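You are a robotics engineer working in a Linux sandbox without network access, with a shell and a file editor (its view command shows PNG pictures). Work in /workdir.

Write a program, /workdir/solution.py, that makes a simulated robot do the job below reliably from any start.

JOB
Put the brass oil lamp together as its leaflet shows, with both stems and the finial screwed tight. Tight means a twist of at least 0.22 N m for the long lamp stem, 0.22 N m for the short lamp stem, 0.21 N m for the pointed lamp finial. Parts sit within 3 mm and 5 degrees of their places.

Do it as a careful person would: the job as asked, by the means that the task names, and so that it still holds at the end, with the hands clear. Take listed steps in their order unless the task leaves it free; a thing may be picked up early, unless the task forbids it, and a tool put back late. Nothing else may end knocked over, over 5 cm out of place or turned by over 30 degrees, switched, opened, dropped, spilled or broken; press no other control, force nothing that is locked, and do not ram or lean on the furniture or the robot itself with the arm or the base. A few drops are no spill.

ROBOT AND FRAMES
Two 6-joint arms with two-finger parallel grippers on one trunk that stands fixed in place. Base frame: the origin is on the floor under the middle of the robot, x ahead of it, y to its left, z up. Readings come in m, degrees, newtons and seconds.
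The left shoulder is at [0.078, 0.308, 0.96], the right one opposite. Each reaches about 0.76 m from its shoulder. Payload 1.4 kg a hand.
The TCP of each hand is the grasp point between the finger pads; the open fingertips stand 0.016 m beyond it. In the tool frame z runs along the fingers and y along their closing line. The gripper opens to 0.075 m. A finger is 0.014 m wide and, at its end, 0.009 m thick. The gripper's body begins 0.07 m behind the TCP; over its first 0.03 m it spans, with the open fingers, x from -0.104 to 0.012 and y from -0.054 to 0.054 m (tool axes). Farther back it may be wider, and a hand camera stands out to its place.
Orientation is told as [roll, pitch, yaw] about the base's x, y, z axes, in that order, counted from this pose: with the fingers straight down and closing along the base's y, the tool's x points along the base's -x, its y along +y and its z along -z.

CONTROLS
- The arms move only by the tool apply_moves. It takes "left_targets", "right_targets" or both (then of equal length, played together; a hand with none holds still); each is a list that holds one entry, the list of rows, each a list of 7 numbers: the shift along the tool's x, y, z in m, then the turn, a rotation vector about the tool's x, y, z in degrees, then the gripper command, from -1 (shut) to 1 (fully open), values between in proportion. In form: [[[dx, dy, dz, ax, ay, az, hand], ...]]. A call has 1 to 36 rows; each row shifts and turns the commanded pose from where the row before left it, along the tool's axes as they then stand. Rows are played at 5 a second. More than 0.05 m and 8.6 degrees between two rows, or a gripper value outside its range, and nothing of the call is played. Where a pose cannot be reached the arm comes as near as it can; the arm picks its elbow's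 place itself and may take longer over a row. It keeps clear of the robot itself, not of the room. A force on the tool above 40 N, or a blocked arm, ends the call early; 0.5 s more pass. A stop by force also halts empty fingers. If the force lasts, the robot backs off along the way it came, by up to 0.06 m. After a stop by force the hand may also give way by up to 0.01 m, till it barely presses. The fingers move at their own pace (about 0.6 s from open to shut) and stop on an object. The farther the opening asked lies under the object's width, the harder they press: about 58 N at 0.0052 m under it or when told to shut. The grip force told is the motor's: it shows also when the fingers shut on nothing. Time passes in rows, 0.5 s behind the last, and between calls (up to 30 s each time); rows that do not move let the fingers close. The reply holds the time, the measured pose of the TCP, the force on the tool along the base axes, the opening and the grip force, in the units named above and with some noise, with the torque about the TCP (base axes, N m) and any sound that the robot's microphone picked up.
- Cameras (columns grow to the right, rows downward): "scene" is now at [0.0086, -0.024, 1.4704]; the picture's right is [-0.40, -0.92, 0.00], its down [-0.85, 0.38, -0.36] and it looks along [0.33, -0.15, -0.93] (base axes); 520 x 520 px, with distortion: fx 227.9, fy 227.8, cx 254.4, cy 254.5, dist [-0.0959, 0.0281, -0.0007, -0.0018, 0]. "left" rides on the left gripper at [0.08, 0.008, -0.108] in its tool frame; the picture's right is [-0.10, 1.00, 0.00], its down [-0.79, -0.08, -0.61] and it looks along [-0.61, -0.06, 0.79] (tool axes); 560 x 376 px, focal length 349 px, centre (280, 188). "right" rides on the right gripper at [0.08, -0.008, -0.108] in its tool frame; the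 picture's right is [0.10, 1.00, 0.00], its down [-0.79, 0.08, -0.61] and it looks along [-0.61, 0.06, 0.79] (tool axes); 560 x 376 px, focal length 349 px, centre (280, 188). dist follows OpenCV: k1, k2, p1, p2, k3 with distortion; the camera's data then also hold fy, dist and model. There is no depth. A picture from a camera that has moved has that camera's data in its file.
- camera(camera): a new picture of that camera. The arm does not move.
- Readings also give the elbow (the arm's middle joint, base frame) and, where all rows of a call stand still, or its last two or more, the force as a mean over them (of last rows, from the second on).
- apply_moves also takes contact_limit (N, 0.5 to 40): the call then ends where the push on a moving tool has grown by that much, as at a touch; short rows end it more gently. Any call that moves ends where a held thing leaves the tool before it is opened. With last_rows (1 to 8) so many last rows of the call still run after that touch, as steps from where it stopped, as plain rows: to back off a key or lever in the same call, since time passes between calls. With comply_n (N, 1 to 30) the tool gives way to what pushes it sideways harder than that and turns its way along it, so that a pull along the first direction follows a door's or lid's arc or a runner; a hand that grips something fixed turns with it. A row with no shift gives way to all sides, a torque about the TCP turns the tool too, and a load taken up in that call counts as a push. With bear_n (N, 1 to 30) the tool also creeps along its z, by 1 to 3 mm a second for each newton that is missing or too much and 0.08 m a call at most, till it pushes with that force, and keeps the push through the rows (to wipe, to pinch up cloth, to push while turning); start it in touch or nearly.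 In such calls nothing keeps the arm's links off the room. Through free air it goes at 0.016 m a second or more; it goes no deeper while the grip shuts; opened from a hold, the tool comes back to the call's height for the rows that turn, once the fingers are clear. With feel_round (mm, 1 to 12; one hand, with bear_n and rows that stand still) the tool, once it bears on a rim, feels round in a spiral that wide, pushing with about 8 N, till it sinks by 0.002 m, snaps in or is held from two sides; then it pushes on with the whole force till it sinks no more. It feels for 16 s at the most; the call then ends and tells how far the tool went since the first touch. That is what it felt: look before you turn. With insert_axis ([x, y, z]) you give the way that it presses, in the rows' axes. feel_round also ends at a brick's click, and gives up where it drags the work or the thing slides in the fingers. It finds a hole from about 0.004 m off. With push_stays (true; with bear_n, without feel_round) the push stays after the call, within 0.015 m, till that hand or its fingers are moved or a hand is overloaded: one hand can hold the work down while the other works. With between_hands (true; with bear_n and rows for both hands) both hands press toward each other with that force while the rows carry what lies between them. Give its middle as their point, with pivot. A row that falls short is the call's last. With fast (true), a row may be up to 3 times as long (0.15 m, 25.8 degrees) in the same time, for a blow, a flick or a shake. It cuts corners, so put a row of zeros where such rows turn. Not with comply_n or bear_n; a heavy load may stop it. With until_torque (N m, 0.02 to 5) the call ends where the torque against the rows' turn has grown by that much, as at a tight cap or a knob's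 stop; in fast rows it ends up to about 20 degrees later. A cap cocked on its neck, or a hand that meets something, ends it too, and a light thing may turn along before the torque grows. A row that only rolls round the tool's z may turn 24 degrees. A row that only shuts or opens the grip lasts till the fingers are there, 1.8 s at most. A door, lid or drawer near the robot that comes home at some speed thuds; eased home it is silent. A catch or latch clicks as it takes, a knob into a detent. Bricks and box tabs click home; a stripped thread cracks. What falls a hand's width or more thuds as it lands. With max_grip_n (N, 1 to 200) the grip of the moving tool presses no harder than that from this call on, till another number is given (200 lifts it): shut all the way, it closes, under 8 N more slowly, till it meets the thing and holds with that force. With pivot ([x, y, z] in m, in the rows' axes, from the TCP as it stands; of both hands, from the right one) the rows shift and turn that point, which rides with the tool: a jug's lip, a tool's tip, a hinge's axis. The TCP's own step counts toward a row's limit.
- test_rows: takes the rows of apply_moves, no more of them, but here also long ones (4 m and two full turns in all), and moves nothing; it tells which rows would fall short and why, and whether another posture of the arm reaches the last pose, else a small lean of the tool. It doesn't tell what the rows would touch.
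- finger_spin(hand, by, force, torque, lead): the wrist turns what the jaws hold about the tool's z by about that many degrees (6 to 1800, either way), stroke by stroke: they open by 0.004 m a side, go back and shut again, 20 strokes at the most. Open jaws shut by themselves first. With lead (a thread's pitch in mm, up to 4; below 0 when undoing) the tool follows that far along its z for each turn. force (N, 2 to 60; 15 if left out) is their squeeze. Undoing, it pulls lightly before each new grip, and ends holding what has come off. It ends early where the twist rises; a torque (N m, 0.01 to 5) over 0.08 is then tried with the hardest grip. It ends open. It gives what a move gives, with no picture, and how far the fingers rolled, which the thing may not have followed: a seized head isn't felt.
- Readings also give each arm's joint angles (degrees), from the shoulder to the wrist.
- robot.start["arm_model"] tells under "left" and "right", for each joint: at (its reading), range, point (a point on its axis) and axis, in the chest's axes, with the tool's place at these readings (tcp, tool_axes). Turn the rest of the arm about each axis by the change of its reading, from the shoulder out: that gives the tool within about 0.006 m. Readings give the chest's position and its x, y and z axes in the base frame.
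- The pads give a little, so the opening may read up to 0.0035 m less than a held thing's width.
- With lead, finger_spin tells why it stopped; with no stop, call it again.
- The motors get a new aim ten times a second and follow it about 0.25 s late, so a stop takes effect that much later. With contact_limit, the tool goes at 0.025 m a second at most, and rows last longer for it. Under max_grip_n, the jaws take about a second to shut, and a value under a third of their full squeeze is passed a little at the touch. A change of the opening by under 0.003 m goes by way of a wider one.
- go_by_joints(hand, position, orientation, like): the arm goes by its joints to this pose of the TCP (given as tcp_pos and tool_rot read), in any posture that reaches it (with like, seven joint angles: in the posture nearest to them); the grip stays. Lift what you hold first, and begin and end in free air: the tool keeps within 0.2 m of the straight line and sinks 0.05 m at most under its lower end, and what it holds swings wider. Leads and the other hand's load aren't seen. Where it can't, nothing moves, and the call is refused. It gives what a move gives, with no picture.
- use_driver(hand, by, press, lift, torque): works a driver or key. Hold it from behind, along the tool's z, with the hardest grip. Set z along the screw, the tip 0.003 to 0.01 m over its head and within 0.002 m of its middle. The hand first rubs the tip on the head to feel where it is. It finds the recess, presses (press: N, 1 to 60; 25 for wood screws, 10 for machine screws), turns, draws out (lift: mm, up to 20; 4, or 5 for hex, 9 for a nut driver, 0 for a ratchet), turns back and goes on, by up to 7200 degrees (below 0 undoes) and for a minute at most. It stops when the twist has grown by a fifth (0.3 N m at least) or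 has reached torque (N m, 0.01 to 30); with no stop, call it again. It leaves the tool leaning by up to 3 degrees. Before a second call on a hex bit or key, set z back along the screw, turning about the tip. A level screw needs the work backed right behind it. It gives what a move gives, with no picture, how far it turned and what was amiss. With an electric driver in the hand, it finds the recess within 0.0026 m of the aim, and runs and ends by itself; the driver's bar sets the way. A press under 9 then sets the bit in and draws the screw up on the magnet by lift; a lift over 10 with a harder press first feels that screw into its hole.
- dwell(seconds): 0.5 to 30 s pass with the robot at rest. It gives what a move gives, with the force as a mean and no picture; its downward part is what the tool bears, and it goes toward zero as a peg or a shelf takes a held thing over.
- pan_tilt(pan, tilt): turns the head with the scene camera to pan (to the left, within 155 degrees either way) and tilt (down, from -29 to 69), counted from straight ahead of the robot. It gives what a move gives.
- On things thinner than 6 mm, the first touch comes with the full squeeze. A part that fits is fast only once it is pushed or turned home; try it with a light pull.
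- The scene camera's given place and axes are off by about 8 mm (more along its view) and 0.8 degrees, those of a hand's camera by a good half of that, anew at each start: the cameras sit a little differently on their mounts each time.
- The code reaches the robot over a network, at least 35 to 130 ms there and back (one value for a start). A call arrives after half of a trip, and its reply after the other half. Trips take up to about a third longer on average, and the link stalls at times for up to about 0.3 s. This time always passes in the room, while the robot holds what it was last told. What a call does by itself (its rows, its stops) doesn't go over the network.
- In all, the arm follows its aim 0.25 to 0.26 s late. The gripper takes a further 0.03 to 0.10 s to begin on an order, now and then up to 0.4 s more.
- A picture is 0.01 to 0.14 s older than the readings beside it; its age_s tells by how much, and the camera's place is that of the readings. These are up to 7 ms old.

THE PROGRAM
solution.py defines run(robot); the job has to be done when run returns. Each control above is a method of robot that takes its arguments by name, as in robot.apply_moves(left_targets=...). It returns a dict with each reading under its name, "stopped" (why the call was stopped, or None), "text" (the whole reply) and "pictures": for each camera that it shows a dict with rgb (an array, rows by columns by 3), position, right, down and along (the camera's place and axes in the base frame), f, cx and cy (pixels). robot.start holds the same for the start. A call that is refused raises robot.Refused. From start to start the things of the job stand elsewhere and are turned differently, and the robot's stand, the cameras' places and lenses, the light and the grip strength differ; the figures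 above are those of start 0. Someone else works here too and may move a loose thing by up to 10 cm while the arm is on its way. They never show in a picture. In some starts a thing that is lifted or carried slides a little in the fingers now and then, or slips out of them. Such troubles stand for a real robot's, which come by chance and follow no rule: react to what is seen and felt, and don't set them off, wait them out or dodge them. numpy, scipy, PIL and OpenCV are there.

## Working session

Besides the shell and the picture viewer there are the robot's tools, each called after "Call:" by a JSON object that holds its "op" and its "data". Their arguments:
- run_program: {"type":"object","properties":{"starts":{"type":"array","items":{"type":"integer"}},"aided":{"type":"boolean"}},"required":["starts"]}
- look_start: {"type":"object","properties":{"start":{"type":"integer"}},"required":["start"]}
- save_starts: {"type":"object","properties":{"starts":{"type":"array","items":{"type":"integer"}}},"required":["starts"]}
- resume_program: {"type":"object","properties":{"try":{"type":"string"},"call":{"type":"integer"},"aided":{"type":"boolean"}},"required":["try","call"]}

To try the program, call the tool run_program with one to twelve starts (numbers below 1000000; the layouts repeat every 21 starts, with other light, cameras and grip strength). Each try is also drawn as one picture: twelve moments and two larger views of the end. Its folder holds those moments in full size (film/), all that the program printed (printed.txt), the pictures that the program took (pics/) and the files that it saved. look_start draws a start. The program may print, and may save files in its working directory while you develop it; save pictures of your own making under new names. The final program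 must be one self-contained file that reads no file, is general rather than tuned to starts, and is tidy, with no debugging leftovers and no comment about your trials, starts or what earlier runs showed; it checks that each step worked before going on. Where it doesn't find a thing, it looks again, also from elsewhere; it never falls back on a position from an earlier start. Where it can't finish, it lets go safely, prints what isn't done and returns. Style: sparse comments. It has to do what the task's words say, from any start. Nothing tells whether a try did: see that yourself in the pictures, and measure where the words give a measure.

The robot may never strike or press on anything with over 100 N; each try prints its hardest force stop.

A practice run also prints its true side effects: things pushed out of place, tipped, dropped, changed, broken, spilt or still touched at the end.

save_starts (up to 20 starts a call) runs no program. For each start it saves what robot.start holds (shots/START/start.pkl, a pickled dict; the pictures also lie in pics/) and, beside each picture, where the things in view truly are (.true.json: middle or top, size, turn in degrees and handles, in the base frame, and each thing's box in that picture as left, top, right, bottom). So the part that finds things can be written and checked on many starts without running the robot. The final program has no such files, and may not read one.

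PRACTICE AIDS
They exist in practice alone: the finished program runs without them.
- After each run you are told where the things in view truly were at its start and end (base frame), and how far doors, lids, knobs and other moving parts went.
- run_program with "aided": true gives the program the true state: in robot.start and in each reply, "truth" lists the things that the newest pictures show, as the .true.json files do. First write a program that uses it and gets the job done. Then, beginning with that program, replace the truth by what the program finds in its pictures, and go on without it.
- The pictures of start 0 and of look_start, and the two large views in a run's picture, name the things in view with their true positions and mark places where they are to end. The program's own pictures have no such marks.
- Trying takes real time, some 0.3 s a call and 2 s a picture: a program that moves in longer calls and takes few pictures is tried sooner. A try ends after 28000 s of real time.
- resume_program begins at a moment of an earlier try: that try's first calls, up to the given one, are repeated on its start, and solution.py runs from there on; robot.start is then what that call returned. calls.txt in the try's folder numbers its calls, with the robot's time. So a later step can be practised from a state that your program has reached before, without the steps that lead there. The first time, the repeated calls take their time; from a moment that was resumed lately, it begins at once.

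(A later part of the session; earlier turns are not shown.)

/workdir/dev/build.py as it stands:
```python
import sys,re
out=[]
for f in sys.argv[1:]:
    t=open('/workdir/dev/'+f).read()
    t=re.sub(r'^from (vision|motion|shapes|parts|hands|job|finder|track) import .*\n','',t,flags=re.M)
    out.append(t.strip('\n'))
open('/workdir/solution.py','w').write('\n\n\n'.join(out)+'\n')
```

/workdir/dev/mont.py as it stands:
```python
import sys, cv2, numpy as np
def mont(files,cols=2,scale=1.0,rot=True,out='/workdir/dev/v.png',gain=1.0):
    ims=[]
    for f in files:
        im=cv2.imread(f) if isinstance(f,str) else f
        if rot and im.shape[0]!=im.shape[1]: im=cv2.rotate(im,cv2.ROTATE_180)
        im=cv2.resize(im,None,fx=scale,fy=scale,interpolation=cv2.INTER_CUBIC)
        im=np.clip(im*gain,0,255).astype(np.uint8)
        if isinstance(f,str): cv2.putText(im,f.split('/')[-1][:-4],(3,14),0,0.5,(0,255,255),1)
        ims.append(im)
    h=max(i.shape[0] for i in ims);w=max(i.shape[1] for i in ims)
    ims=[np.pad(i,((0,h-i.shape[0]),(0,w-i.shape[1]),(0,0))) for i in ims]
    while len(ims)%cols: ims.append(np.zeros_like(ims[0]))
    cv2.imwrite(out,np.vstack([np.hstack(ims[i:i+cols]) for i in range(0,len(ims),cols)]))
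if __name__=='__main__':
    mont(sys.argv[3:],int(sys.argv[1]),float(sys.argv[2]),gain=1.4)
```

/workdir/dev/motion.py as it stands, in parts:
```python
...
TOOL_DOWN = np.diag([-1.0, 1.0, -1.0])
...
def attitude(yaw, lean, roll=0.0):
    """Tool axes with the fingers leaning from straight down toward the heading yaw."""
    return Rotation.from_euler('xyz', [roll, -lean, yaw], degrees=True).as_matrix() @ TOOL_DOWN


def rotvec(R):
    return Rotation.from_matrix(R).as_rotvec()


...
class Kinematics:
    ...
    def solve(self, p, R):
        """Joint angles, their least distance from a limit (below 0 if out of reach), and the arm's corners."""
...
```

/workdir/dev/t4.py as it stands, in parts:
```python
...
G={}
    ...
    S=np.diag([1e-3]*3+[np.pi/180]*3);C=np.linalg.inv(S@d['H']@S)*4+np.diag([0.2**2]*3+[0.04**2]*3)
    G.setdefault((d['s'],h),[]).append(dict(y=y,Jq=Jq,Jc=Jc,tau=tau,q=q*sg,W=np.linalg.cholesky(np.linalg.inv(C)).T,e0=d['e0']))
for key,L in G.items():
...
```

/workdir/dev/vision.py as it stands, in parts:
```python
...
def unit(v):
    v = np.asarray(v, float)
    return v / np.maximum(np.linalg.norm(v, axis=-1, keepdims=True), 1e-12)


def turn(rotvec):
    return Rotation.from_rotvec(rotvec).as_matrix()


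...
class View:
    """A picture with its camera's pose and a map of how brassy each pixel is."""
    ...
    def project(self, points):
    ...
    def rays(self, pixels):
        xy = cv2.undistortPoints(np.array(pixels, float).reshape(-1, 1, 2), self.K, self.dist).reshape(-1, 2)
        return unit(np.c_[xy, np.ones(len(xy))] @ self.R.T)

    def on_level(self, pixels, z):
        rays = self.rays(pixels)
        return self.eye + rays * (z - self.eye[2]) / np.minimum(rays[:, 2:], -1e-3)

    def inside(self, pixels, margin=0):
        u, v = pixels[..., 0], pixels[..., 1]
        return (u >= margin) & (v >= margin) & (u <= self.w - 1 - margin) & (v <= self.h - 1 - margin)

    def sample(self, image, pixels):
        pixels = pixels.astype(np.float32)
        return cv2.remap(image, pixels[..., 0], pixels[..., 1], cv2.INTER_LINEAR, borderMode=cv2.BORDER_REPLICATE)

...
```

```bash
cd /workdir/dev; cat > t5.py <<'E'
import io,contextlib
with contextlib.redirect_stdout(io.StringIO()):
    exec(open('t4.py').read().replace("e0=d['e0']))","e0=d['e0'],P=P,A=A,R0=d['R0'],eye=d['eye'],Rc=d['R'],Rt=R,k=k,p=p))"))
from scipy.optimize import least_squares
def model(d,x,use):
    dq=np.radians(x[:6]+x[18:24]*d['tau']*use['tau']+x[24:30]*d['dir']*use['dir'])
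    e=d['e0']+d['Rt']@x[6:9]/1000;R=turn(d['Rt']@np.radians(x[9:12]))@d['R0']
    e=e+use['len']*(x[30]*unit(d['P'][2]-d['P'][1])+x[31]*unit(d['P'][3]-d['P'][2])+x[32]*unit(d['P'][4]-d['P'][3])+x[33]*d['A'][1])/1000
    for j in range(5,-1,-1):
        T=turn(d['A'][j]*dq[j]);e=d['P'][j]+T@(e-d['P'][j]);R=T@R
    T=turn(np.radians(x[15:18])*use['tilt']);e=d['P'][0]+T@(e-d['P'][0])+x[12:15]/1000;R=T@R
    return np.r_[(d['eye']-e)*1000,np.degrees(rotvec(d['Rc']@R.T))]
pr=np.r_[[3]*6,[6]*3,[0.5]*3,[8]*3,[1,1,0.01],[0.3]*6,[0.2]*6,[3]*4]
for key,L in G.items():
  for use in (dict(tau=0,dir=0,tilt=0,len=0),dict(tau=1,dir=1,tilt=0,len=0),dict(tau=1,dir=1,tilt=1,len=1)):
    f=lambda x:np.r_[np.concatenate([d['W']@model(d,x,use) for d in L]),x/pr]
    x=least_squares(f,np.zeros(len(pr)),loss='soft_l1',max_nfev=12).x
    E=np.array([model(d,x,use) for d in L]);chi=np.mean([(d['W']@e)**2 for d,e in zip(L,E)])
    print(key,'chi',round(chi,2),np.median(np.abs(E),0)*1.48,*(('\n   off',x[:6],'cam',x[6:12],'base',x[12:17],'\n   tau',x[19:24],'dir',x[24:30],'len',x[30:]) if use['len'] else ()))
E
time python3 t5.py
```

```text
(0, 'right') chi 2.04 [1.28 2.7  1.32 0.61 0.26 0.13]
(0, 'right') chi 1.68 [1.01 3.17 1.39 0.65 0.28 0.09]
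(0, 'right') chi 2.75 [1.88 3.01 1.44 0.45 0.29 0.14] 
   off [-0.55  0.06 -0.02  0.17 -0.41  0.92] cam [-0.08  0.01 -0.02  0.06 -0.22  0.91] base [ 0.08  0.01  0.03 -0.14 -0.47] 
   tau [ 0.05  0.03  0.15 -0.05 -0.  ] dir [-0.08 -0.06 -0.02 -0.06 -0.05 -0.07] len [ 0.05  0.01 -0.04  0.04]
(0, 'left') chi 2.24 [1.47 1.53 2.57 0.49 0.41 0.22]
(0, 'left') chi 4.99 [2.52 3.05 3.71 0.67 0.65 0.19]
(0, 'left') chi 12.85 [8.05 2.9  9.4  0.5  1.98 0.15] 
   off [-0.64  0.04  0.12 -1.47 -0.95 -0.41] cam [ 0.1  -0.43  0.28  0.14 -0.34  0.5 ] base [-0.33 -0.03 -0.31  0.36  0.17] 
   tau [ 0.04 -0.08 -0.41 -0.05  0.01] dir [ 0.03  0.01 -0.   -0.09  0.09 -0.06] len [-0.29 -0.07  0.28 -0.23]
(3, 'right') chi 1.61 [1.08 2.51 1.59 0.49 0.23 0.2 ]
(3, 'right') chi 1.34 [0.91 2.89 1.75 0.56 0.17 0.17]
(3, 'right') chi 1.79 [1.91 2.12 2.08 0.33 0.39 0.12] 
   off [ 0.28 -0.09 -0.14 -1.11  0.24 -2.24] cam [ 0.92 -0.56 -0.1   0.56  0.62 -1.08] base [ 0.13 -0.08 -0.21  0.13 -1.1 ] 
   tau [0.05 0.24 0.31 0.29 0.01] dir [ 0.    0.03  0.02 -0.01 -0.07 -0.09] len [-0.27  0.07  0.11 -0.2 ]
(3, 'left') chi 2.52 [1.45 1.72 2.21 0.51 0.32 0.19]
(3, 'left') chi 11.3 [6.11 3.09 3.3  0.22 0.68 0.21]
(3, 'left') chi 79.72 [12.08  4.68  5.83  1.46  0.77  1.68] 
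   off [ 0.26 -0.18  0.01 -0.24 -1.85 -1.12] cam [ 0.17 -0.08  0.02  0.31  0.25 -0.93] base [-0.18 -0.02 -0.06 -0.55  0.48] 
   tau [-0.09  0.02 -0.06  0.03 -0.  ] dir [-0.11  0.12  0.07  0.06 -0.09  0.31] len [-0.13 -0.09  0.05 -0.15]
(10, 'right') chi 1.92 [1.73 2.58 1.71 0.42 0.32 0.22]
(10, 'right') chi 12.47 [4.31 2.56 3.48 0.78 0.94 0.56]
(10, 'right') chi 0.8 [0.62 1.44 0.65 0.23 0.13 0.17] 
   off [ 0.55  1.52 -0.22  0.81 -2.12 -2.67] cam [ 1.99 -2.57 -2.76 -0.47  0.23  1.36] base [ 1.56  1.44  0.58  0.21 -1.52] 
   tau [ 0.01  0.01  0.65  1.64 -0.04] dir [-0.13 -0.02  0.    0.02 -0.12 -0.09] len [ 1.09  1.04 -0.6  -0.62]
(10, 'left') chi 4.39 [1.31 1.05 2.08 0.25 0.29 0.18]
(10, 'left') chi 9.9 [2.78 3.73 2.74 0.58 0.25 0.29]
(10, 'left') chi 8.91 [5.14 4.52 1.48 0.51 0.4  0.43] 
   off [ 1.42  2.53 -0.25  1.44  1.15  4.36] cam [-2.02  0.63  0.63  0.06 -0.43  2.61] base [ 1.98 -0.58  0.24  0.84  0.06] 
   tau [-0.07  0.01  0.52 -0.73  0.01] dir [-0.17 -0.04 -0.01  0.05  0.15 -0.05] len [0.88 1.26 0.06 0.96]
(20, 'right') chi 1.16 [1.12 0.84 1.34 0.23 0.25 0.16]
(20, 'right') chi 11.76 [2.75 6.7  3.6  0.78 0.6  0.26]
(20, 'right') chi 23.09 [6.57 7.96 3.49 0.86 0.87 0.18] 
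   off [ 0.11 -1.34 -0.09  0.    0.18 -0.15] cam [ 0.99 -0.07 -0.31  0.14  1.58 -0.11] base [-0.44 -0.13  0.1  -0.16 -1.12] 
   tau [ 0.06  0.27  0.35  0.01 -0.01] dir [ 0.16 -0.09 -0.17 -0.14 -0.32 -0.08] len [-0.04 -0.4  -0.21  0.04]
(20, 'left') chi 2.55 [3.   1.87 1.63 0.36 0.59 0.16]
(20, 'left') chi 5.18 [4.24 2.24 2.08 0.4  0.49 0.28]
(20, 'left') chi 3.78 [2.18 1.75 1.47 0.36 0.36 0.17] 
   off [-0.17 -0.97  0.29 -1.9  -0.07 -2.19] cam [-1.11 -0.5   1.24  0.39 -1.54 -0.86] base [-2.45 -0.25 -0.73  0.88 -0.11] 
   tau [ 0.08 -0.02 -0.13 -0.36  0.  ] dir [-0.06 -0.04  0.12  0.12 -0.   -0.03] len [-1.3  -1.1   0.54 -1.38]
real	1m30.671s
user	1m30.388s
sys	0m0.420s
```

```bash
cd /workdir/dev; cat > t5.py <<'E'
import io,contextlib
with contextlib.redirect_stdout(io.StringIO()):
    exec(open('t4.py').read().replace("e0=d['e0']))","e0=d['e0'],P=P,A=A,R0=d['R0'],eye=d['eye'],Rc=d['R'],Rt=R,k=k,p=p))"))
def model(d,x):
    dq=np.radians(x[:6]+x[18:24]*d['tau']+x[24:30]*d['dir'])
    L=np.array([unit(d['P'][2]-d['P'][1]),unit(d['P'][3]-d['P'][2]),unit(d['P'][4]-d['P'][3]),d['A'][1]]).T
    e=d['e0']+d['Rt']@x[6:9]/1000;R=turn(d['Rt']@np.radians(x[9:12]))@d['R0']
    e=e+L@x[30:34]/1000
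    for j in range(5,-1,-1):
        T=turn(d['A'][j]*dq[j]);e=d['P'][j]+T@(e-d['P'][j]);R=T@R
    T=turn(np.radians(x[15:18]));e=d['P'][0]+T@(e-d['P'][0])+x[12:15]/1000;R=T@R
    Jt=np.vstack([np.cross(np.eye(3),e-d['P'][0]).T*1000*np.pi/180,np.eye(3)])
    J=np.hstack([d['Jq'],d['Jc'],np.eye(6)[:,:3],Jt,d['Jq']*d['tau'],d['Jq']*d['dir'],np.vstack([L,np.zeros((3,4))])])
    return np.r_[(d['eye']-e)*1000,np.degrees(rotvec(d['Rc']@R.T))],J
for key,L in G.items():
  for use in ((0,0,0,0,1),(1,1,0,0,1),(1,1,1,0,1),(1,1,1,0,0),(1,1,1,1,1)):
    u=np.array(use)+1e-4
    pr=np.r_[[3]*6,[6]*3,[0.5]*3,[8*u[4]]*3,u[2],u[2],0.01,[0.4*u[0]]*6,[0.2*u[1]]*6,[3*u[3]]*4];x=np.zeros(len(pr))
    for it in range(8):
        res=[model(d,x) for d in L]
        r=np.concatenate([d['W']@a[0] for d,a in zip(L,res)]);J=np.vstack([d['W']@a[1] for d,a in zip(L,res)]);w=1/(1+(r/2)**2) if it>2 else r*0+1
        x=x+np.linalg.solve(J.T@(J*w[:,None])+np.diag(1/pr**2),J.T@(w*r)-x/pr**2)
    E=np.array([a[0] for a in res])
    print(key,use,'chi',round(np.mean(r**2),2),np.median(np.abs(E),0)*1.48,*(('\n   off',x[:6],'cam',x[6:12],'base',x[12:17],'\n   tau',x[19:24],'dir',x[24:30],'len',x[30:]) if use[3] else ()))
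E
time python3 t5.py
```

```text
(0, 'right') (0, 0, 0, 0, 1) chi 2.08 [1.24 2.67 1.26 0.61 0.25 0.13]
(0, 'right') (1, 1, 0, 0, 1) chi 1.6 [1.16 2.85 1.35 0.66 0.28 0.09]
(0, 'right') (1, 1, 1, 0, 1) chi 0.55 [0.74 0.76 0.86 0.12 0.1  0.1 ]
(0, 'right') (1, 1, 1, 0, 0) chi 0.59 [0.65 1.23 1.01 0.16 0.09 0.1 ]
(0, 'right') (1, 1, 1, 1, 1) chi 0.53 [0.68 0.94 0.77 0.11 0.11 0.1 ] 
   off [ 0.05  0.7  -0.89  0.31 -0.75  2.35] cam [-2.44 -3.03 -3.41  0.   -0.01  0.11] base [ 0.57 -0.88 -2.87  0.02 -1.12] 
   tau [ 0.03  0.2   0.11  0.29 -0.06] dir [-0.05 -0.04 -0.02 -0.01 -0.1  -0.06] len [-0.73  0.29  0.41  0.36]
(0, 'left') (0, 0, 0, 0, 1) chi 2.27 [1.5  1.5  2.52 0.49 0.41 0.21]
(0, 'left') (1, 1, 0, 0, 1) chi 1.81 [1.05 1.22 2.33 0.4  0.36 0.2 ]
(0, 'left') (1, 1, 1, 0, 1) chi 0.84 [0.61 0.65 0.58 0.12 0.11 0.08]
(0, 'left') (1, 1, 1, 0, 0) chi 3.78 [0.94 1.92 2.22 0.37 0.22 0.11]
(0, 'left') (1, 1, 1, 1, 1) chi 0.76 [0.61 0.65 0.63 0.14 0.12 0.09] 
   off [-0.13  0.82 -0.89 -2.46 -1.04  0.38] cam [-4.92 -2.79  6.83 -0.01  0.24  0.05] base [-10.71   6.97  -1.84   0.24  -0.94] 
   tau [0.02 0.06 0.2  0.02 0.02] dir [-0.08 -0.01  0.01 -0.   -0.01 -0.06] len [-0.27  0.71  1.18 -1.37]
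(3, 'right') (0, 0, 0, 0, 1) chi 1.62 [1.1  2.58 1.6  0.49 0.23 0.2 ]
(3, 'right') (1, 1, 0, 0, 1) chi 1.34 [0.89 2.69 1.76 0.55 0.18 0.16]
(3, 'right') (1, 1, 1, 0, 1) chi 0.42 [0.43 0.42 0.58 0.05 0.1  0.05]
(3, 'right') (1, 1, 1, 0, 0) chi 0.44 [0.46 0.64 0.8  0.07 0.08 0.05]
(3, 'right') (1, 1, 1, 1, 1) chi 0.42 [0.47 0.47 0.6  0.04 0.1  0.05] 
   off [ 0.04  0.51 -0.07 -0.91  0.25 -3.35] cam [ 4.67 -0.07 -0.92  0.36  0.15 -0.1 ] base [ 0.21  1.25  0.48  0.14 -1.14] 
   tau [0.04 0.15 0.18 0.46 0.04] dir [-0.01 -0.04 -0.01 -0.   -0.05 -0.06] len [-0.16  0.29  1.25  0.07]
(3, 'left') (0, 0, 0, 0, 1) chi 2.64 [1.22 1.7  2.44 0.48 0.33 0.16]
(3, 'left') (1, 1, 0, 0, 1) chi 2.33 [1.83 1.65 2.45 0.52 0.3  0.14]
(3, 'left') (1, 1, 1, 0, 1) chi 0.77 [0.54 0.64 0.87 0.08 0.11 0.12]
(3, 'left') (1, 1, 1, 0, 0) chi 3.57 [2.02 1.98 1.69 0.38 0.32 0.11]
(3, 'left') (1, 1, 1, 1, 1) chi 0.68 [0.69 0.55 0.65 0.08 0.07 0.12] 
   off [ 1.27  0.68 -1.94 -2.05 -4.58 -2.61] cam [ 1.34  0.58 -5.14 -0.03 -0.28 -0.08] base [-10.58   6.97  -3.41   0.77  -0.71] 
   tau [ 0.01  0.29  0.04  0.17 -0.02] dir [-0.08  0.    0.02 -0.01 -0.06 -0.09] len [ 1.18 -1.84  0.32 -0.69]
(10, 'right') (0, 0, 0, 0, 1) chi 1.96 [1.7  2.61 1.7  0.42 0.31 0.21]
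(10, 'right') (1, 1, 0, 0, 1) chi 1.49 [0.84 2.44 1.87 0.44 0.26 0.1 ]
(10, 'right') (1, 1, 1, 0, 1) chi 0.55 [0.4  0.59 0.68 0.06 0.05 0.13]
(10, 'right') (1, 1, 1, 0, 0) chi 1.07 [1.28 1.55 0.87 0.23 0.18 0.13]
(10, 'right') (1, 1, 1, 1, 1) chi 0.54 [0.38 0.6  0.7  0.07 0.06 0.13] 
   off [ 0.45  0.66  0.23  0.48 -2.14 -1.4 ] cam [ 1.26 -5.01 -8.35 -0.44  0.19  0.04] base [ 4.23  3.19  0.17  0.01 -1.11] 
   tau [0.03 0.07 0.26 0.29 0.01] dir [-0.1  -0.04 -0.02 -0.01 -0.07 -0.07] len [-0.35  0.52  1.49 -0.05]
(10, 'left') (0, 0, 0, 0, 1) chi 3.23 [1.19 1.52 1.77 0.42 0.32 0.2 ]
(10, 'left') (1, 1, 0, 0, 1) chi 2.32 [1.22 2.43 1.58 0.46 0.28 0.16]
(10, 'left') (1, 1, 1, 0, 1) chi 0.82 [0.69 0.87 0.57 0.12 0.07 0.06]
(10, 'left') (1, 1, 1, 0, 0) chi 2.95 [1.4  2.54 1.32 0.25 0.19 0.14]
(10, 'left') (1, 1, 1, 1, 1) chi 0.75 [0.87 0.64 0.48 0.11 0.07 0.07] 
   off [-0.18  1.01 -0.34  2.99  0.78  6.21] cam [-2.42 -1.26  5.46  0.56 -0.07  0.19] base [12.3  -3.69 -3.52  0.58 -1.03] 
   tau [ 0.01  0.05  0.52  0.12 -0.03] dir [-0.07 -0.03  0.01  0.   -0.02 -0.07] len [-1.66 -0.16  0.63  1.01]
(20, 'right') (0, 0, 0, 0, 1) chi 1.15 [1.03 0.74 1.38 0.23 0.24 0.15]
(20, 'right') (1, 1, 0, 0, 1) chi 0.63 [0.87 0.75 0.92 0.14 0.15 0.11]
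(20, 'right') (1, 1, 1, 0, 1) chi 0.46 [0.79 0.88 0.81 0.13 0.1  0.08]
(20, 'right') (1, 1, 1, 0, 0) chi 1.02 [1.42 2.26 1.71 0.3  0.27 0.19]
(20, 'right') (1, 1, 1, 1, 1) chi 0.44 [0.91 0.86 0.93 0.13 0.12 0.09] 
   off [ 0.34  0.21 -0.73 -0.38  0.14 -0.01] cam [13.53  1.27 -9.13  0.29  0.51 -0.03] base [ 0.52 -4.41 -1.95  0.   -0.61] 
   tau [ 0.03  0.17  0.28  0.53 -0.02] dir [-0.05 -0.01  0.01 -0.01 -0.06 -0.04] len [-0.8   0.09  0.78  0.57]
(20, 'left') (0, 0, 0, 0, 1) chi 2.57 [2.72 1.78 1.56 0.31 0.52 0.17]
(20, 'left') (1, 1, 0, 0, 1) chi 1.91 [2.36 1.29 1.5  0.24 0.51 0.21]
(20, 'left') (1, 1, 1, 0, 1) chi 0.53 [0.41 0.41 0.42 0.06 0.08 0.14]
(20, 'left') (1, 1, 1, 0, 0) chi 3.09 [2.11 2.03 1.55 0.27 0.32 0.19]
(20, 'left') (1, 1, 1, 1, 1) chi 0.52 [0.43 0.6  0.41 0.05 0.07 0.14] 
   off [ 0.16  0.66 -1.02 -2.29 -0.15 -2.71] cam [-5.26  1.75  2.46  0.4  -0.83 -0.11] base [-13.     1.2   -2.17   0.07  -1.24] 
   tau [ 0.04  0.17  0.16  0.31 -0.02] dir [-0.04 -0.01  0.01 -0.03 -0.03 -0.06] len [ 0.24 -0.09  1.49  0.81]
real	0m9.783s
user	0m9.474s
sys	0m0.508s
```

```bash
cd /workdir/dev; python3 - <<'E'
import pickle,cv2,numpy as np
log=pickle.load(open('../runs/006_start3/log.pkl','rb'))
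def im(i): return list(log[i]['pictures'].values())[0]['rgb'][::-1,::-1,::-1]
g=lambda a:(255*(a/255.)**0.55).astype(np.uint8)
a=cv2.resize(g(im(-4))[0:250,90:480],None,fx=2.5,fy=2.5,interpolation=cv2.INTER_CUBIC)
b=cv2.resize(g(im(-5))[40:290,150:400],None,fx=2.5,fy=2.5,interpolation=cv2.INTER_CUBIC)
c=cv2.resize(g(im(-4))[160:235,200:360],None,fx=6,fy=6,interpolation=cv2.INTER_CUBIC)
d=cv2.resize(g(im(-2))[160:235,225:331],None,fx=6,fy=6,interpolation=cv2.INTER_CUBIC)
top=np.hstack([a,b]);bot=np.hstack([c,d]);bot=np.pad(bot,((0,0),(0,top.shape[1]-bot.shape[1]),(0,0)))
cv2.imwrite('v.png',np.vstack([top,bot]))
E
```

```text
(no output)
```

View /workdir/dev/v.png

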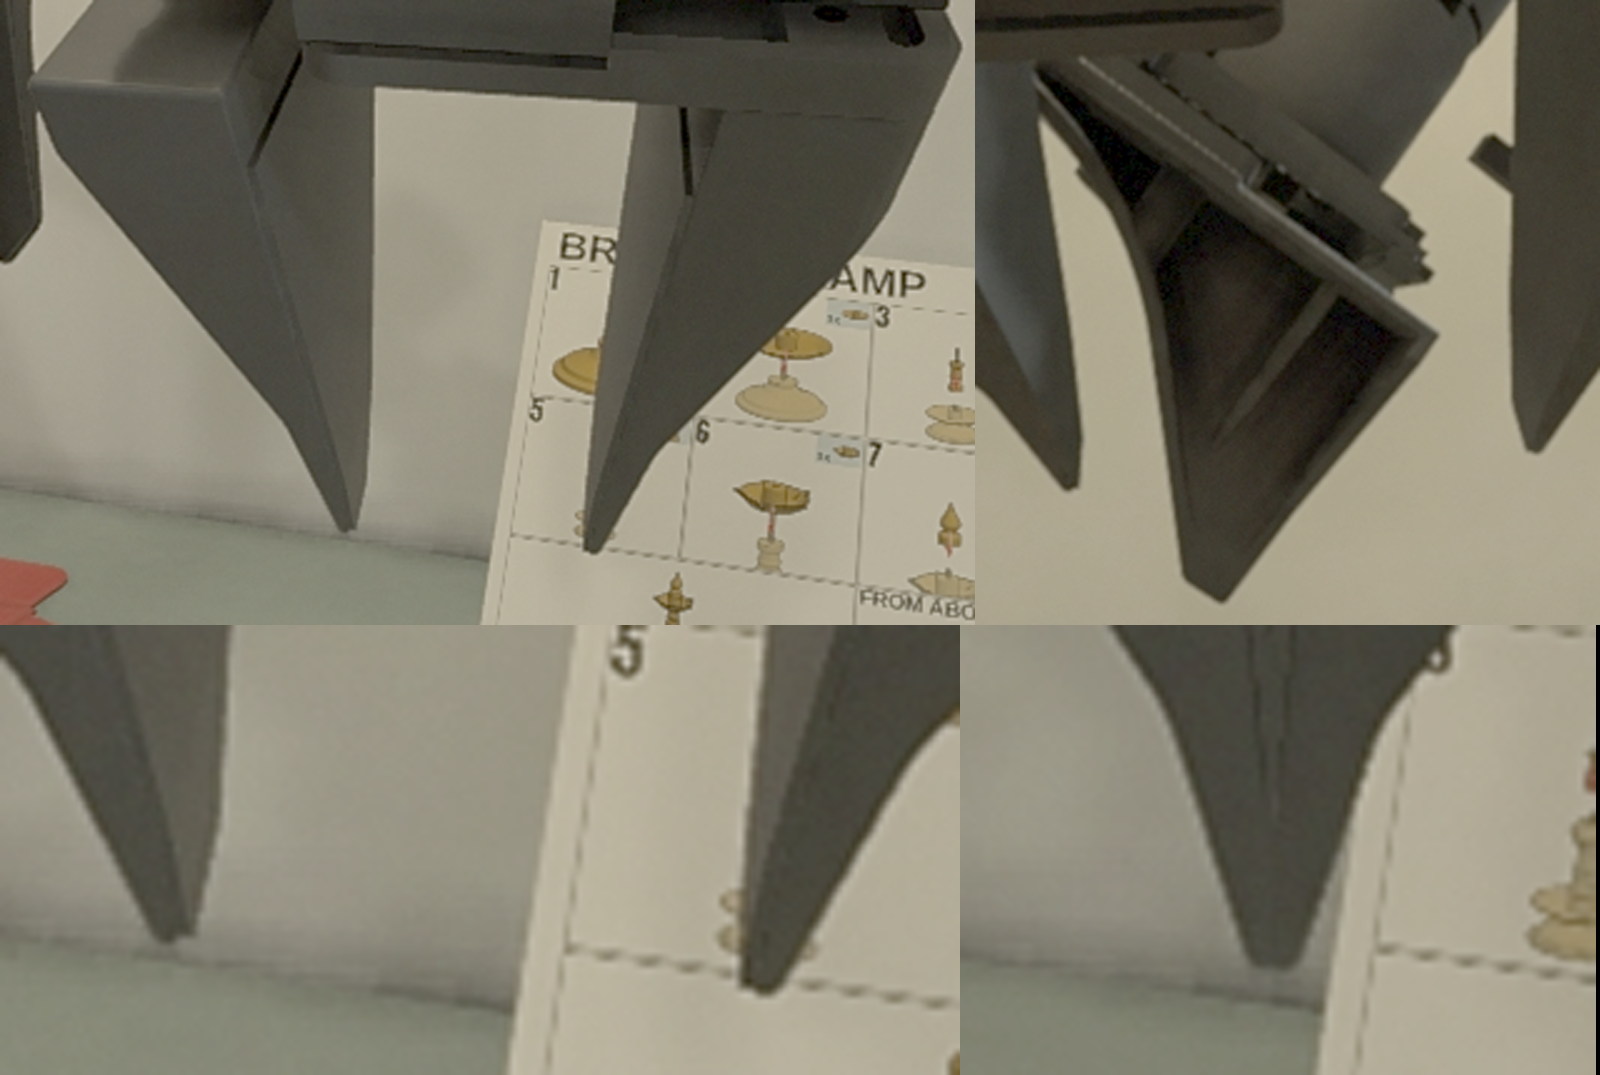

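```bash
cd /workdir/dev; cat > t6.py <<'E'
import pickle
from motion import *
from mont import mont
np.set_printoptions(precision=2,suppress=True,linewidth=190)
MOUNT={'left':(np.array([0.0798,0.0078,-0.1076]),turn([-0.49653,-0.54757,1.60154])),'right':(np.array([0.0798,-0.0078,-0.1076]),turn([-0.53359,-0.48393,1.41534]))}
known={(0,'right'):[-2.44,-3.03,-3.41],(0,'left'):[-4.92,-2.79,6.83],(3,'right'):[4.67,-0.07,-0.92],(3,'left'):[1.34,.58,-5.14],(10,'right'):[1.26,-5.01,-8.35],(10,'left'):[-2.42,-1.26,5.46],(20,'right'):[13.53,1.27,-9.13],(20,'left'):[-5.26,1.75,2.46]}
sets={}
for s in range(21):
    d=pickle.load(open(f'../shots/{s}/start.pkl','rb'))
    for h in MOUNT: sets[s,h]=[(View(d['pictures'][h]),0.0749)]
for s in (0,3,10,20):
    log=pickle.load(open(f'../runs/006_start{s}/log.pkl','rb'))
    for i,o in ((-4,0.0375),(-3,0.01875),(-2,0.0)): sets[s,'right'].append((View(log[i]['pictures']['right']),o))
    sets[s,'left'].append((View(log[-1]['pictures']['left']),0.0749))
# manual points, start 3 right, opening 37.5 and 0
def ray(u,v):
    V=sets[3,'right'][1][0];V.eye,V.R=MOUNT['right'][0]+np.array(known[3,'right'])/1000,MOUNT['right'][1]
    return V.eye,V.rays([[559-u,375-v]])[0]
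def pair(a,b):
    (e,r1),(e,r2)=ray(*a),ray(*b);return e,r1,r2
z=lambda x,y:(90+x/2.5,y/2.5)
for n,a,b in (('tip',z(355,529),z(584,549)),('ik',z(367,470),z(588,490)),('top',z(375,88),z(636,103))):
    e,r1,r2=pair(a,b);print(n,(e+r1*(0.01875-e[1])/r1[1])*1000,(e+r2*(-0.01875-e[1])/r2[1])*1000)
for n,a,b in (('tip',z(342,530),z(598,552)),('kink',z(288,430),z(655,457)),('base',z(62,157),z(885,210))):
    e,r1,r2=pair(a,b);print(n,(e+r1*(0.007-e[0])/r1[0])*1000,(e+r2*(0.007-e[0])/r2[0])*1000)
E
python3 t6.py
```

```text
tip [ 8.46 18.75  8.35] [  2.73 -18.75  17.52]
ik [-3.1  18.75  7.74] [ -6.06 -18.75  12.45]
top [-37.25  18.75 -40.81] [-27.53 -18.75 -46.01]
tip [ 7.   21.5  11.22] [  7.   -20.5   11.48]
kink [  7.    26.28 -13.65] [  7.   -25.53 -13.83]
base [  7.    43.2  -56.03] [  7.   -41.55 -55.4 ]
```

```bash
cd /workdir/dev; cat > t7.py <<'E'
import io,contextlib
with contextlib.redirect_stdout(io.StringIO()): exec(open('t6.py').read())
# outline of a finger: outer base, outer kink, outer tip, inner tip, inner kink, inner top
F=np.array([[7,23.6,-55.5],[7,7.1,-13.7],[7,2.2,11.4],[5,0,13],[-5,0,10],[-33,0,-43]],float);F0=F.copy()
SEG=[(0,1,24),(1,2,16),(2,3,2),(3,4,6),(4,5,24)]
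def meas(v,o,reach):
    out=[]
    for side in (-1,1):
        V=(F*[1,side,1]+[0,side*o*500,0])/1000
        mid=v.project(V).mean(0)
        for a,b,n in SEG:
            s=(np.arange(n)+1)/(n+1) if n>2 else np.array([0.3,0.6])
            if o<0.01 and a>=3: continue
            P=V[a]+s[:,None]*(V[b]-V[a]);px=v.project(P);t=unit(px[-1]-px[0]);nm=np.array([t[1],-t[0]])*side*SG
            k=np.arange(-reach-1,reach+1.1,0.5);line=px[:,None]+k[None,:,None]*nm
            g=v.sample(v.tone,line).sum(2);sl=g[:,3:-1]-g[:,1:-3];k=k[2:-2]
            sc=sl/(1+(k/reach)**2);j=np.clip(sc.argmax(1),1,len(k)-2);i=np.arange(n)
            l,m,r=sl[i,j-1],sl[i,j],sl[i,j+1];off=k[j]+np.clip(0.25*(l-r)/np.minimum(l-2*m+r,-1e-6),-.25,.25)
            ok=(m>0.6)&v.inside(px,3)
            f=px+off[:,None]*nm;M=unit(np.cross(v.rays(f),v.rays(f+t)));M/=(np.sum(M*v.rays(f+nm),1)*np.linalg.norm(P-v.eye,axis=1))[:,None]
            for q in np.nonzero(ok)[0]: out.append((P[q],M[q],a,b,s[q],side,px[q]))
    return out
SG=1
cam={k:[MOUNT[k[1]][0].copy(),MOUNT[k[1]][1].copy()] for k in sets}
v=sets[3,'right'][0][0];v.eye,v.R=cam[3,'right'];V=(F+[0,37.5,0])/1000;px=v.project(V);t=unit(px[1]-px[0])
SG=1 if np.array([t[1],-t[0]])@(px[0]-px.mean(0))>0 else -1;print(SG)
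# coarse search over camera shifts
for k,L in sets.items():
    v,o=L[0];v.R=cam[k][1];best=-1e9;lum=cv2.GaussianBlur(v.tone.sum(2),(0,0),2)
    PP=[];NN=[]
    v.eye=cam[k][0]
    for side in (-1,1):
        V=(F*[1,side,1]+[0,side*o*500,0])/1000;p=v.project(V)
        for a,b,n in SEG:
            t=unit(p[b]-p[a]);PP+=list(V[a]+((np.arange(n)+.5)/n)[:,None]*(V[b]-V[a]));NN+=[np.array([t[1],-t[0]])*side*SG]*n
    PP,NN=np.array(PP),np.array(NN)
    g=np.stack(np.meshgrid(np.arange(-15,16,1.5),np.arange(-15,16,1.5),np.arange(-20,21,2.5)),-1).reshape(-1,3)/1000@v.R.T
    px=v.project((PP[None]-g[:,None]).reshape(-1,3)).reshape(len(g),-1,2)
    sc=np.clip(v.sample(lum,px+2*NN)-v.sample(lum,px-2*NN),-2,2).sum(1)
    cam[k][0]=cam[k][0]+g[sc.argmax()]
for it,reach in enumerate((8,8,6,6,4,4,3,3,2,2,2,2)):
    HH=np.diag(np.full(18,1/5**2));gg=(F-F0).ravel()/25;back={};E={}
    for i in (10,13,16): HH[i,i]+=1e4
    for k,L in sets.items():
        J=[];Jc=[];r=[]
        for v,o in L:
            v.eye,v.R=cam[k]
            for P,M,a,b,s,side,_ in meas(v,o,reach):
                j=np.zeros(18);m=M*[1,side,1]/1000;j[3*a:3*a+3]=m*(1-s);j[3*b:3*b+3]=m*s
                J.append(j);Jc.append(-np.r_[M/1000,np.cross(P-v.eye,M)*np.pi/180]);r.append(M@(P-v.eye))
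        J,Jc,r=map(np.array,(J,Jc,r));w=1/(1+(r/(reach/4))**2);E[k]=np.median(np.abs(r)),len(r)
        x0=np.r_[(cam[k][0]-MOUNT[k[1]][0])*1000-known.get(k,np.zeros(3)),np.degrees(rotvec(cam[k][1]@MOUNT[k[1]][1].T))]
        W=1/np.r_[[1.5 if k in known else 6]*3,[0.4]*3]**2
        A=Jc.T@(Jc*w[:,None])+np.diag(W);B=Jc.T@(J*w[:,None]);gc=Jc.T@(w*r)+W*x0
        HH+=J.T@(J*w[:,None])-B.T@np.linalg.solve(A,B);gg+=J.T@(w*r)-B.T@np.linalg.solve(A,gc);back[k]=A,B,gc
    x=-np.linalg.solve(HH,gg)*(it>0);F+=x.reshape(-1,3)
    for k,(A,B,gc) in back.items():
        c=-np.linalg.solve(A,gc+B@x);cam[k]=[cam[k][0]+c[:3]/1000,turn(np.radians(c[3:]))@cam[k][1]]
print(F.round(1).tolist());X=[]
for k in sets:
    x=np.r_[(cam[k][0]-MOUNT[k[1]][0])*1000,np.degrees(rotvec(cam[k][1]@MOUNT[k[1]][1].T))];X.append(x)
    if k in known or E[k][0]>0.3: print(k,x,known.get(k),np.round(E[k],2))
print(np.mean(X,0),np.std(X,0),np.median([e[0] for e in E.values()]))
ims=[]
for k in ((3,'right'),(20,'right'),(5,'left'),(12,'right')):
    v,o=sets[k][-1 if k[0]!=3 else 1];im=cv2.resize((255*(v.rgb[:,:,::-1]/255)**0.55).astype(np.uint8),None,fx=1.5,fy=1.5)
    for m in meas(v,o,2): cv2.circle(im,tuple(int(a) for a in np.round((m[-1]+.5)*1.5-.5)),1,(0,255,0),-1)
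    ims.append(im)
mont(ims,2,1.0)
E
time python3 t7.py
```

```text
-1
[[9.6, 27.1, -69.5], [7.7, 6.6, -15.3], [6.7, 2.3, 13.2], [5.3, 0.0, 13.5], [-7.3, 0.1, 13.0], [-44.0, 0.1, -40.7]]
(0, 'left') [-3.98 -2.76  7.77 -0.02  0.35 -0.04] [-4.92, -2.79, 6.83] [  0.16 260.  ]
(0, 'right') [-2.79 -1.97 -2.39  0.2   0.15  0.18] [-2.44, -3.03, -3.41] [  0.75 466.  ]
(3, 'left') [ 2.03  0.58 -4.21 -0.06 -0.08  0.01] [1.34, 0.58, -5.14] [  0.2 260. ]
(3, 'right') [ 4.42 -0.45 -1.43  0.49  0.2  -0.33] [4.67, -0.07, -0.92] [  0.7 455. ]
(10, 'left') [-1.91 -0.9   5.58  0.42  0.1   0.35] [-2.42, -1.26, 5.46] [  0.2 262. ]
(10, 'right') [ 1.17 -3.91 -8.08 -0.08  0.25  0.21] [1.26, -5.01, -8.35] [  0.64 468.  ]
(20, 'left') [-3.79  2.73  1.83  0.27 -0.92  0.44] [-5.26, 1.75, 2.46] [  0.15 264.  ]
(20, 'right') [11.94  1.34 -6.82  0.37  0.64 -0.17] [13.53, 1.27, -9.13] [  0.66 468.  ]
[ 0.    0.09 -1.6   0.04  0.   -0.01] [4.43 1.78 5.34 0.27 0.27 0.25] 0.13043590600541097
real	0m17.317s
user	0m21.127s
sys	0m1.349s
```

View /workdir/dev/v.png

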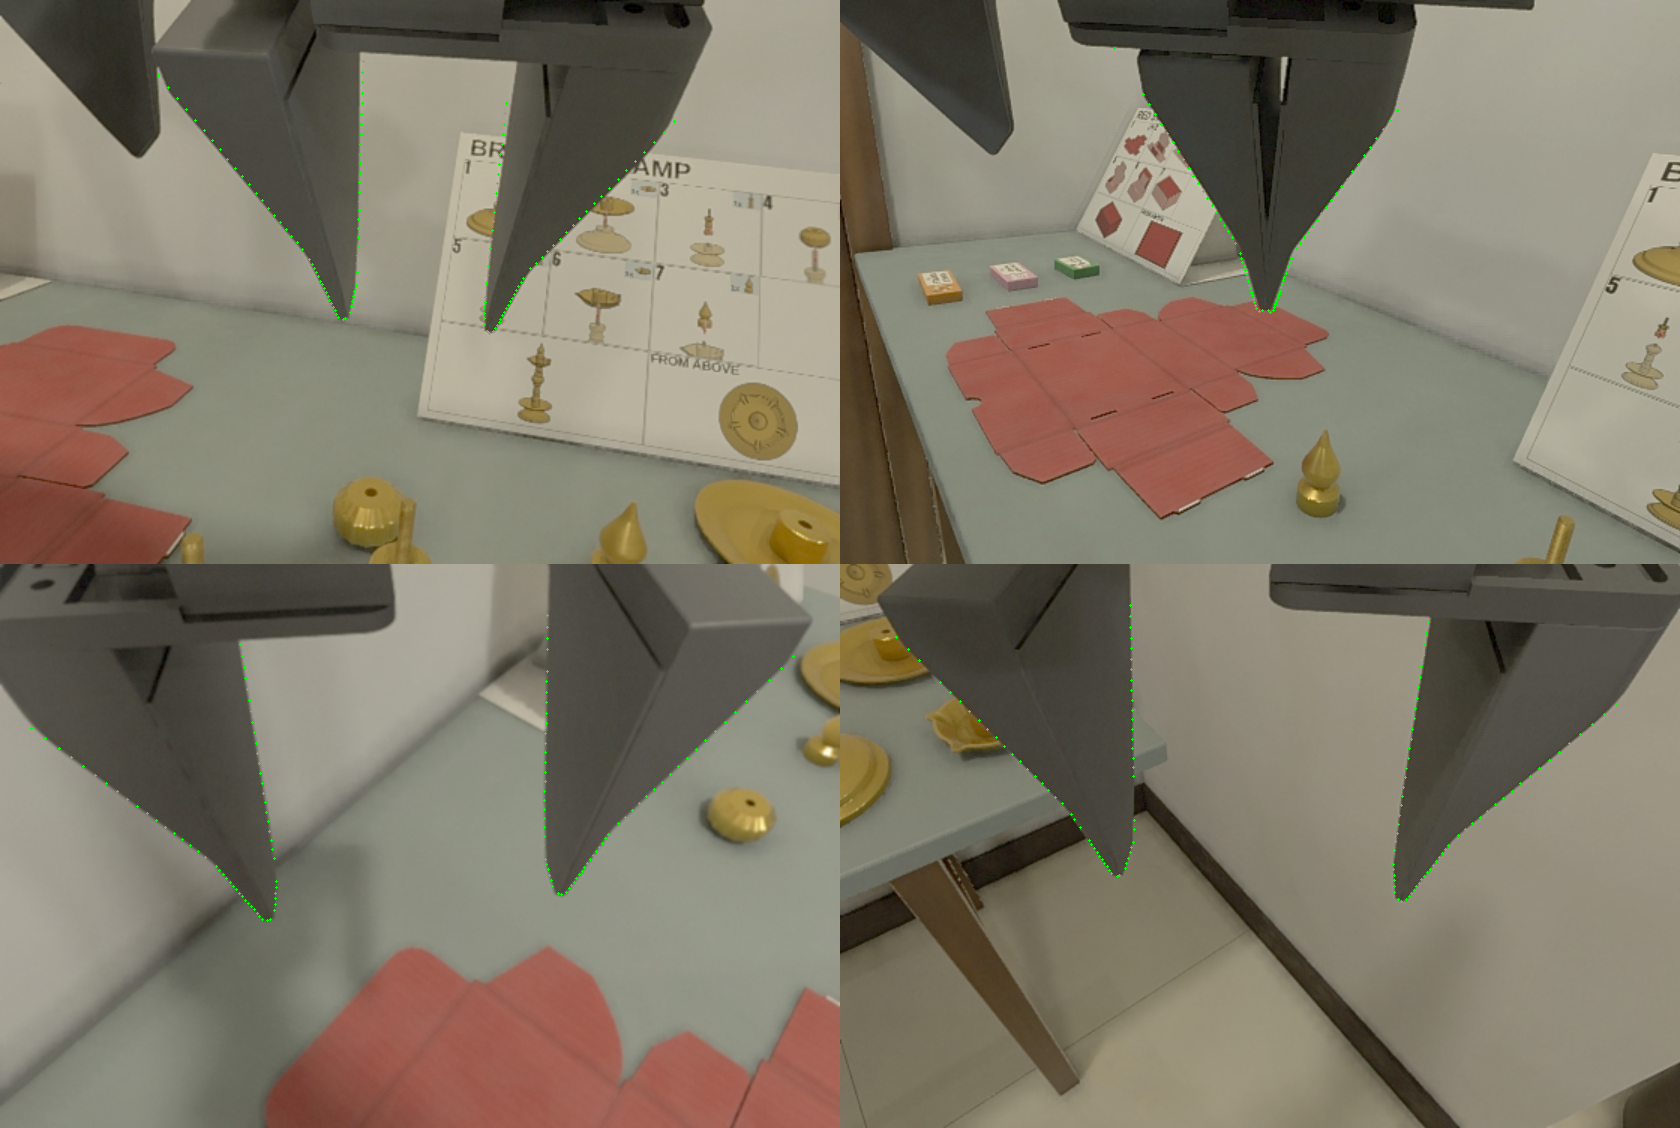

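```bash
cd /workdir/dev; python3 - <<'E'
import pickle
from motion import *
d=pickle.load(open('../shots/0/start.pkl','rb'))
k=Kinematics(d['arm_model']['right'],np.array([0,0,0.96]))
print('half stroke (deg) with slack>=4; rows r, cols lean 15,25,35,45,55')
for z in (0.75,0.86,0.96,1.03):
    print('z',z)
    for r in (0.3,0.35,0.4,0.45,0.5,0.55,0.6,0.65,0.7,0.75):
        row=[]
        for lean in (15,25,35,45,55):
            h=-1
            for a in range(0,115,5):
                if k.solve(np.array([0.06+r,-0.3,z]),attitude(a,lean))[1]<4: break
                h=a
            row.append(h)
        print('   ',r,row)
E
cat > t8.py <<'E'
import pickle
from motion import *
data,pos,PROF=pickle.load(open('calib2.pkl','rb'))
# top view mosaic of start 20 and leaflet face of start 0
def mosaic(s,o,ex,ey,w,h,res,sel=lambda v:1):
    X,Y=np.meshgrid(np.arange(w)*res,np.arange(h)*res);P=(o+X.reshape(-1,1)*ex+Y.reshape(-1,1)*ey);acc=[]
    for d in data:
        if d['s']!=s: continue
        v=View(d['pic']);v.eye,v.R=d['eye'],d['R'];px=v.project(P).reshape(h,w,2);im=v.sample(v.rgb,px)
        ok=v.inside(px)&(px[...,1]<140)&(((P-v.eye)@v.R[:,2]).reshape(h,w)>0.05)|(v.inside(px)&(abs(px[...,0]-280)<70)&(px[...,1]<290))
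        im[~ok]=np.nan;acc.append(im.astype(np.float16))
    return np.nan_to_num(np.nanmedian(np.array(acc),0)).astype(np.float32)[:,:,::-1]
import warnings;warnings.simplefilter('ignore')
a=mosaic(20,np.array([1.0,0.5,0.73]),np.array([0,-1.,0]),np.array([-1.,0,0]),600,400,0.002)
cv2.imwrite('v.png',np.clip(cv2.resize(a,None,fx=2,fy=2)*1.6,0,255).astype(np.uint8))
E
python3 t8.py; grep -h -o '{"name": "leaflet"[^}]*}' ../shots/*/pics/*.true.json | head -8
```

```text
half stroke (deg) with slack>=4; rows r, cols lean 15,25,35,45,55
z 0.75
    0.3 [110, 105, 95, 90, 80]
    0.35 [110, 105, 100, 90, 85]
    0.4 [110, 105, 100, 95, 85]
    0.45 [110, 105, 100, 95, 90]
    0.5 [110, 105, 95, 90, 85]
    0.55 [-1, 65, 70, 70, 75]
    0.6 [-1, -1, 40, 55, 60]
    0.65 [-1, -1, -1, 25, 40]
    0.7 [-1, -1, -1, -1, -1]
    0.75 [-1, -1, -1, -1, -1]
z 0.86
    0.3 [110, 105, 95, 90, 80]
    0.35 [110, 105, 100, 90, 85]
    0.4 [110, 105, 100, 95, 85]
    0.45 [110, 105, 100, 95, 85]
    0.5 [100, 90, 85, 85, 80]
    0.55 [-1, 40, 60, 65, 70]
    0.6 [-1, -1, 25, 50, 55]
    0.65 [-1, -1, -1, 10, 40]
    0.7 [-1, -1, -1, -1, -1]
    0.75 [-1, -1, -1, -1, -1]
z 0.96
    0.3 [110, 105, 95, 90, 80]
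    0.35 [110, 100, 95, 85, 80]
    0.4 [100, 90, 85, 85, 80]
    0.45 [75, 80, 80, 80, 75]
    0.5 [-1, 50, 65, 70, 75]
    0.55 [-1, -1, 35, 55, 60]
    0.6 [-1, -1, -1, 30, 45]
    0.65 [-1, -1, -1, -1, 25]
    0.7 [-1, -1, -1, -1, -1]
    0.75 [-1, -1, -1, -1, -1]
z 1.03
    0.3 [70, 75, 75, 70, 70]
    0.35 [60, 70, 70, 70, 70]
    0.4 [40, 60, 70, 70, 70]
    0.45 [-1, 45, 60, 65, 70]
    0.5 [-1, -1, 40, 55, 65]
    0.55 [-1, -1, -1, 35, 50]
    0.6 [-1, -1, -1, -1, 30]
    0.65 [-1, -1, -1, -1, -1]
    0.7 [-1, -1, -1, -1, -1]
    0.75 [-1, -1, -1, -1, -1]
{"name": "leaflet", "centre": [0.708, 0.112, 0.863], "size": [0.42, 0.193, 0.265], "yaw": -44.0, "tilt": 0, "foot_top_z": [0.73, 0.995], "box": [219, 174, 492, 376]}
{"name": "leaflet", "centre": [0.708, 0.112, 0.863], "size": [0.42, 0.193, 0.265], "yaw": -44.0, "tilt": 0, "foot_top_z": [0.73, 0.995], "box": [322, 202, 560, 376]}
{"name": "leaflet", "centre": [0.708, 0.112, 0.863], "size": [0.42, 0.193, 0.265], "yaw": -44.0, "tilt": 0, "foot_top_z": [0.73, 0.995], "box": [148, 121, 256, 261]}
{"name": "leaflet", "centre": [0.719, 0.237, 0.863], "size": [0.42, 0.193, 0.265], "yaw": -47.0, "tilt": 0, "foot_top_z": [0.73, 0.995], "box": [226, 155, 529, 376]}
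{"name": "leaflet", "centre": [0.719, 0.237, 0.863], "size": [0.42, 0.193, 0.265], "yaw": -47.0, "tilt": 0, "foot_top_z": [0.73, 0.995], "box": [524, 337, 560, 376]}
{"name": "leaflet", "centre": [0.719, 0.237, 0.863], "size": [0.42, 0.193, 0.265], "yaw": -47.0, "tilt": 0, "foot_top_z": [0.73, 0.995], "box": [143, 68, 281, 214]}
{"name": "leaflet", "centre": [0.651, 0.173, 0.863], "size": [0.42, 0.193, 0.265], "yaw": -42.0, "tilt": 0, "foot_top_z": [0.73, 0.995], "box": [197, 118, 534, 376]}
{"name": "leaflet", "centre": [0.651, 0.173, 0.863], "size": [0.42, 0.193, 0.265], "yaw": -42.0, "tilt": 0, "foot_top_z": [0.73, 0.995], "box": [300, 162, 560, 376]}
```

View /workdir/dev/v.png

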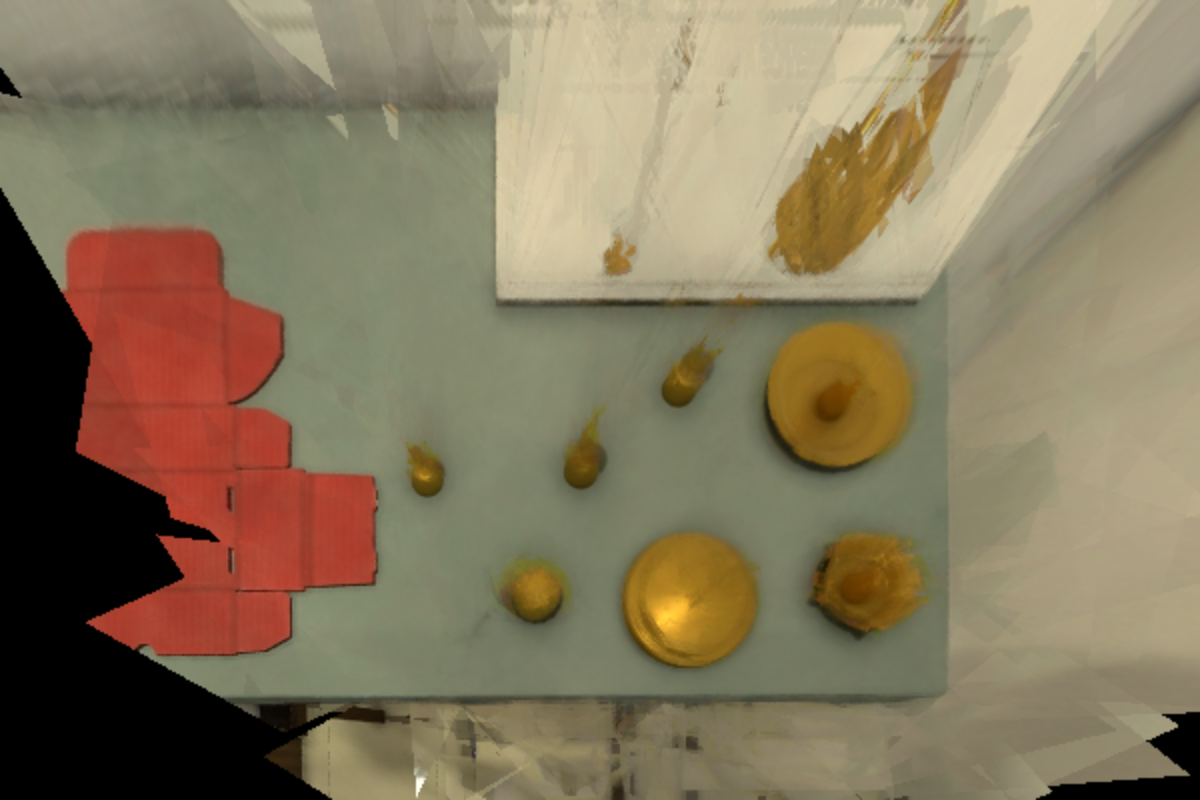

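```bash
cd /workdir/dev; cat > x_grip.py <<'E'
import pickle
def run(robot):
    def go(h,p,R):
        return robot.go_by_joints(hand=h,position=list(p),orientation=Rotation.from_matrix(R@TOOL_DOWN).as_euler('xyz',degrees=True).tolist())
    log=[]
    go('left',[0.22,0.13,1.03],attitude(-55,52))
    robot.apply_moves(left_targets=[[[0,0,0,0,0,0,1]]])
    for p,R in (([0.40,-0.03,0.93],attitude(35,50)),([0.36,-0.06,0.90],attitude(35,20)),([0.33,-0.08,0.92],attitude(110,20)),([0.33,-0.08,0.92],attitude(-45,25))):
        r=go('right',p,R);r=robot.dwell(seconds=0.5);log.append((r,robot.camera(camera='left')['pictures']['left']))
    pickle.dump(log,open('log.pkl','wb'))
E
python3 build.py vision.py motion.py x_grip.py; python3 - <<'E'
import pickle
from motion import *
d=pickle.load(open('../shots/0/start.pkl','rb'));v=View(d['pictures']['scene'])
P=v.on_level([(270,216),(350,244)],0.0);print(P,P@[.707,-.707,0])
P=v.on_level([(283,180),(193,148),(215,310)],0.73);print(P@[.707,-.707,0],P@[.707,.707,0])
E
```

```text
[[ 0.76113233 -0.48545527  0.        ]
 [ 0.32458127 -0.9168294   0.        ]] [0.88133743 0.87767734]
[0.63311496 0.65942561 0.06647676] [0.10021877 0.52305142 0.13968473]
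```

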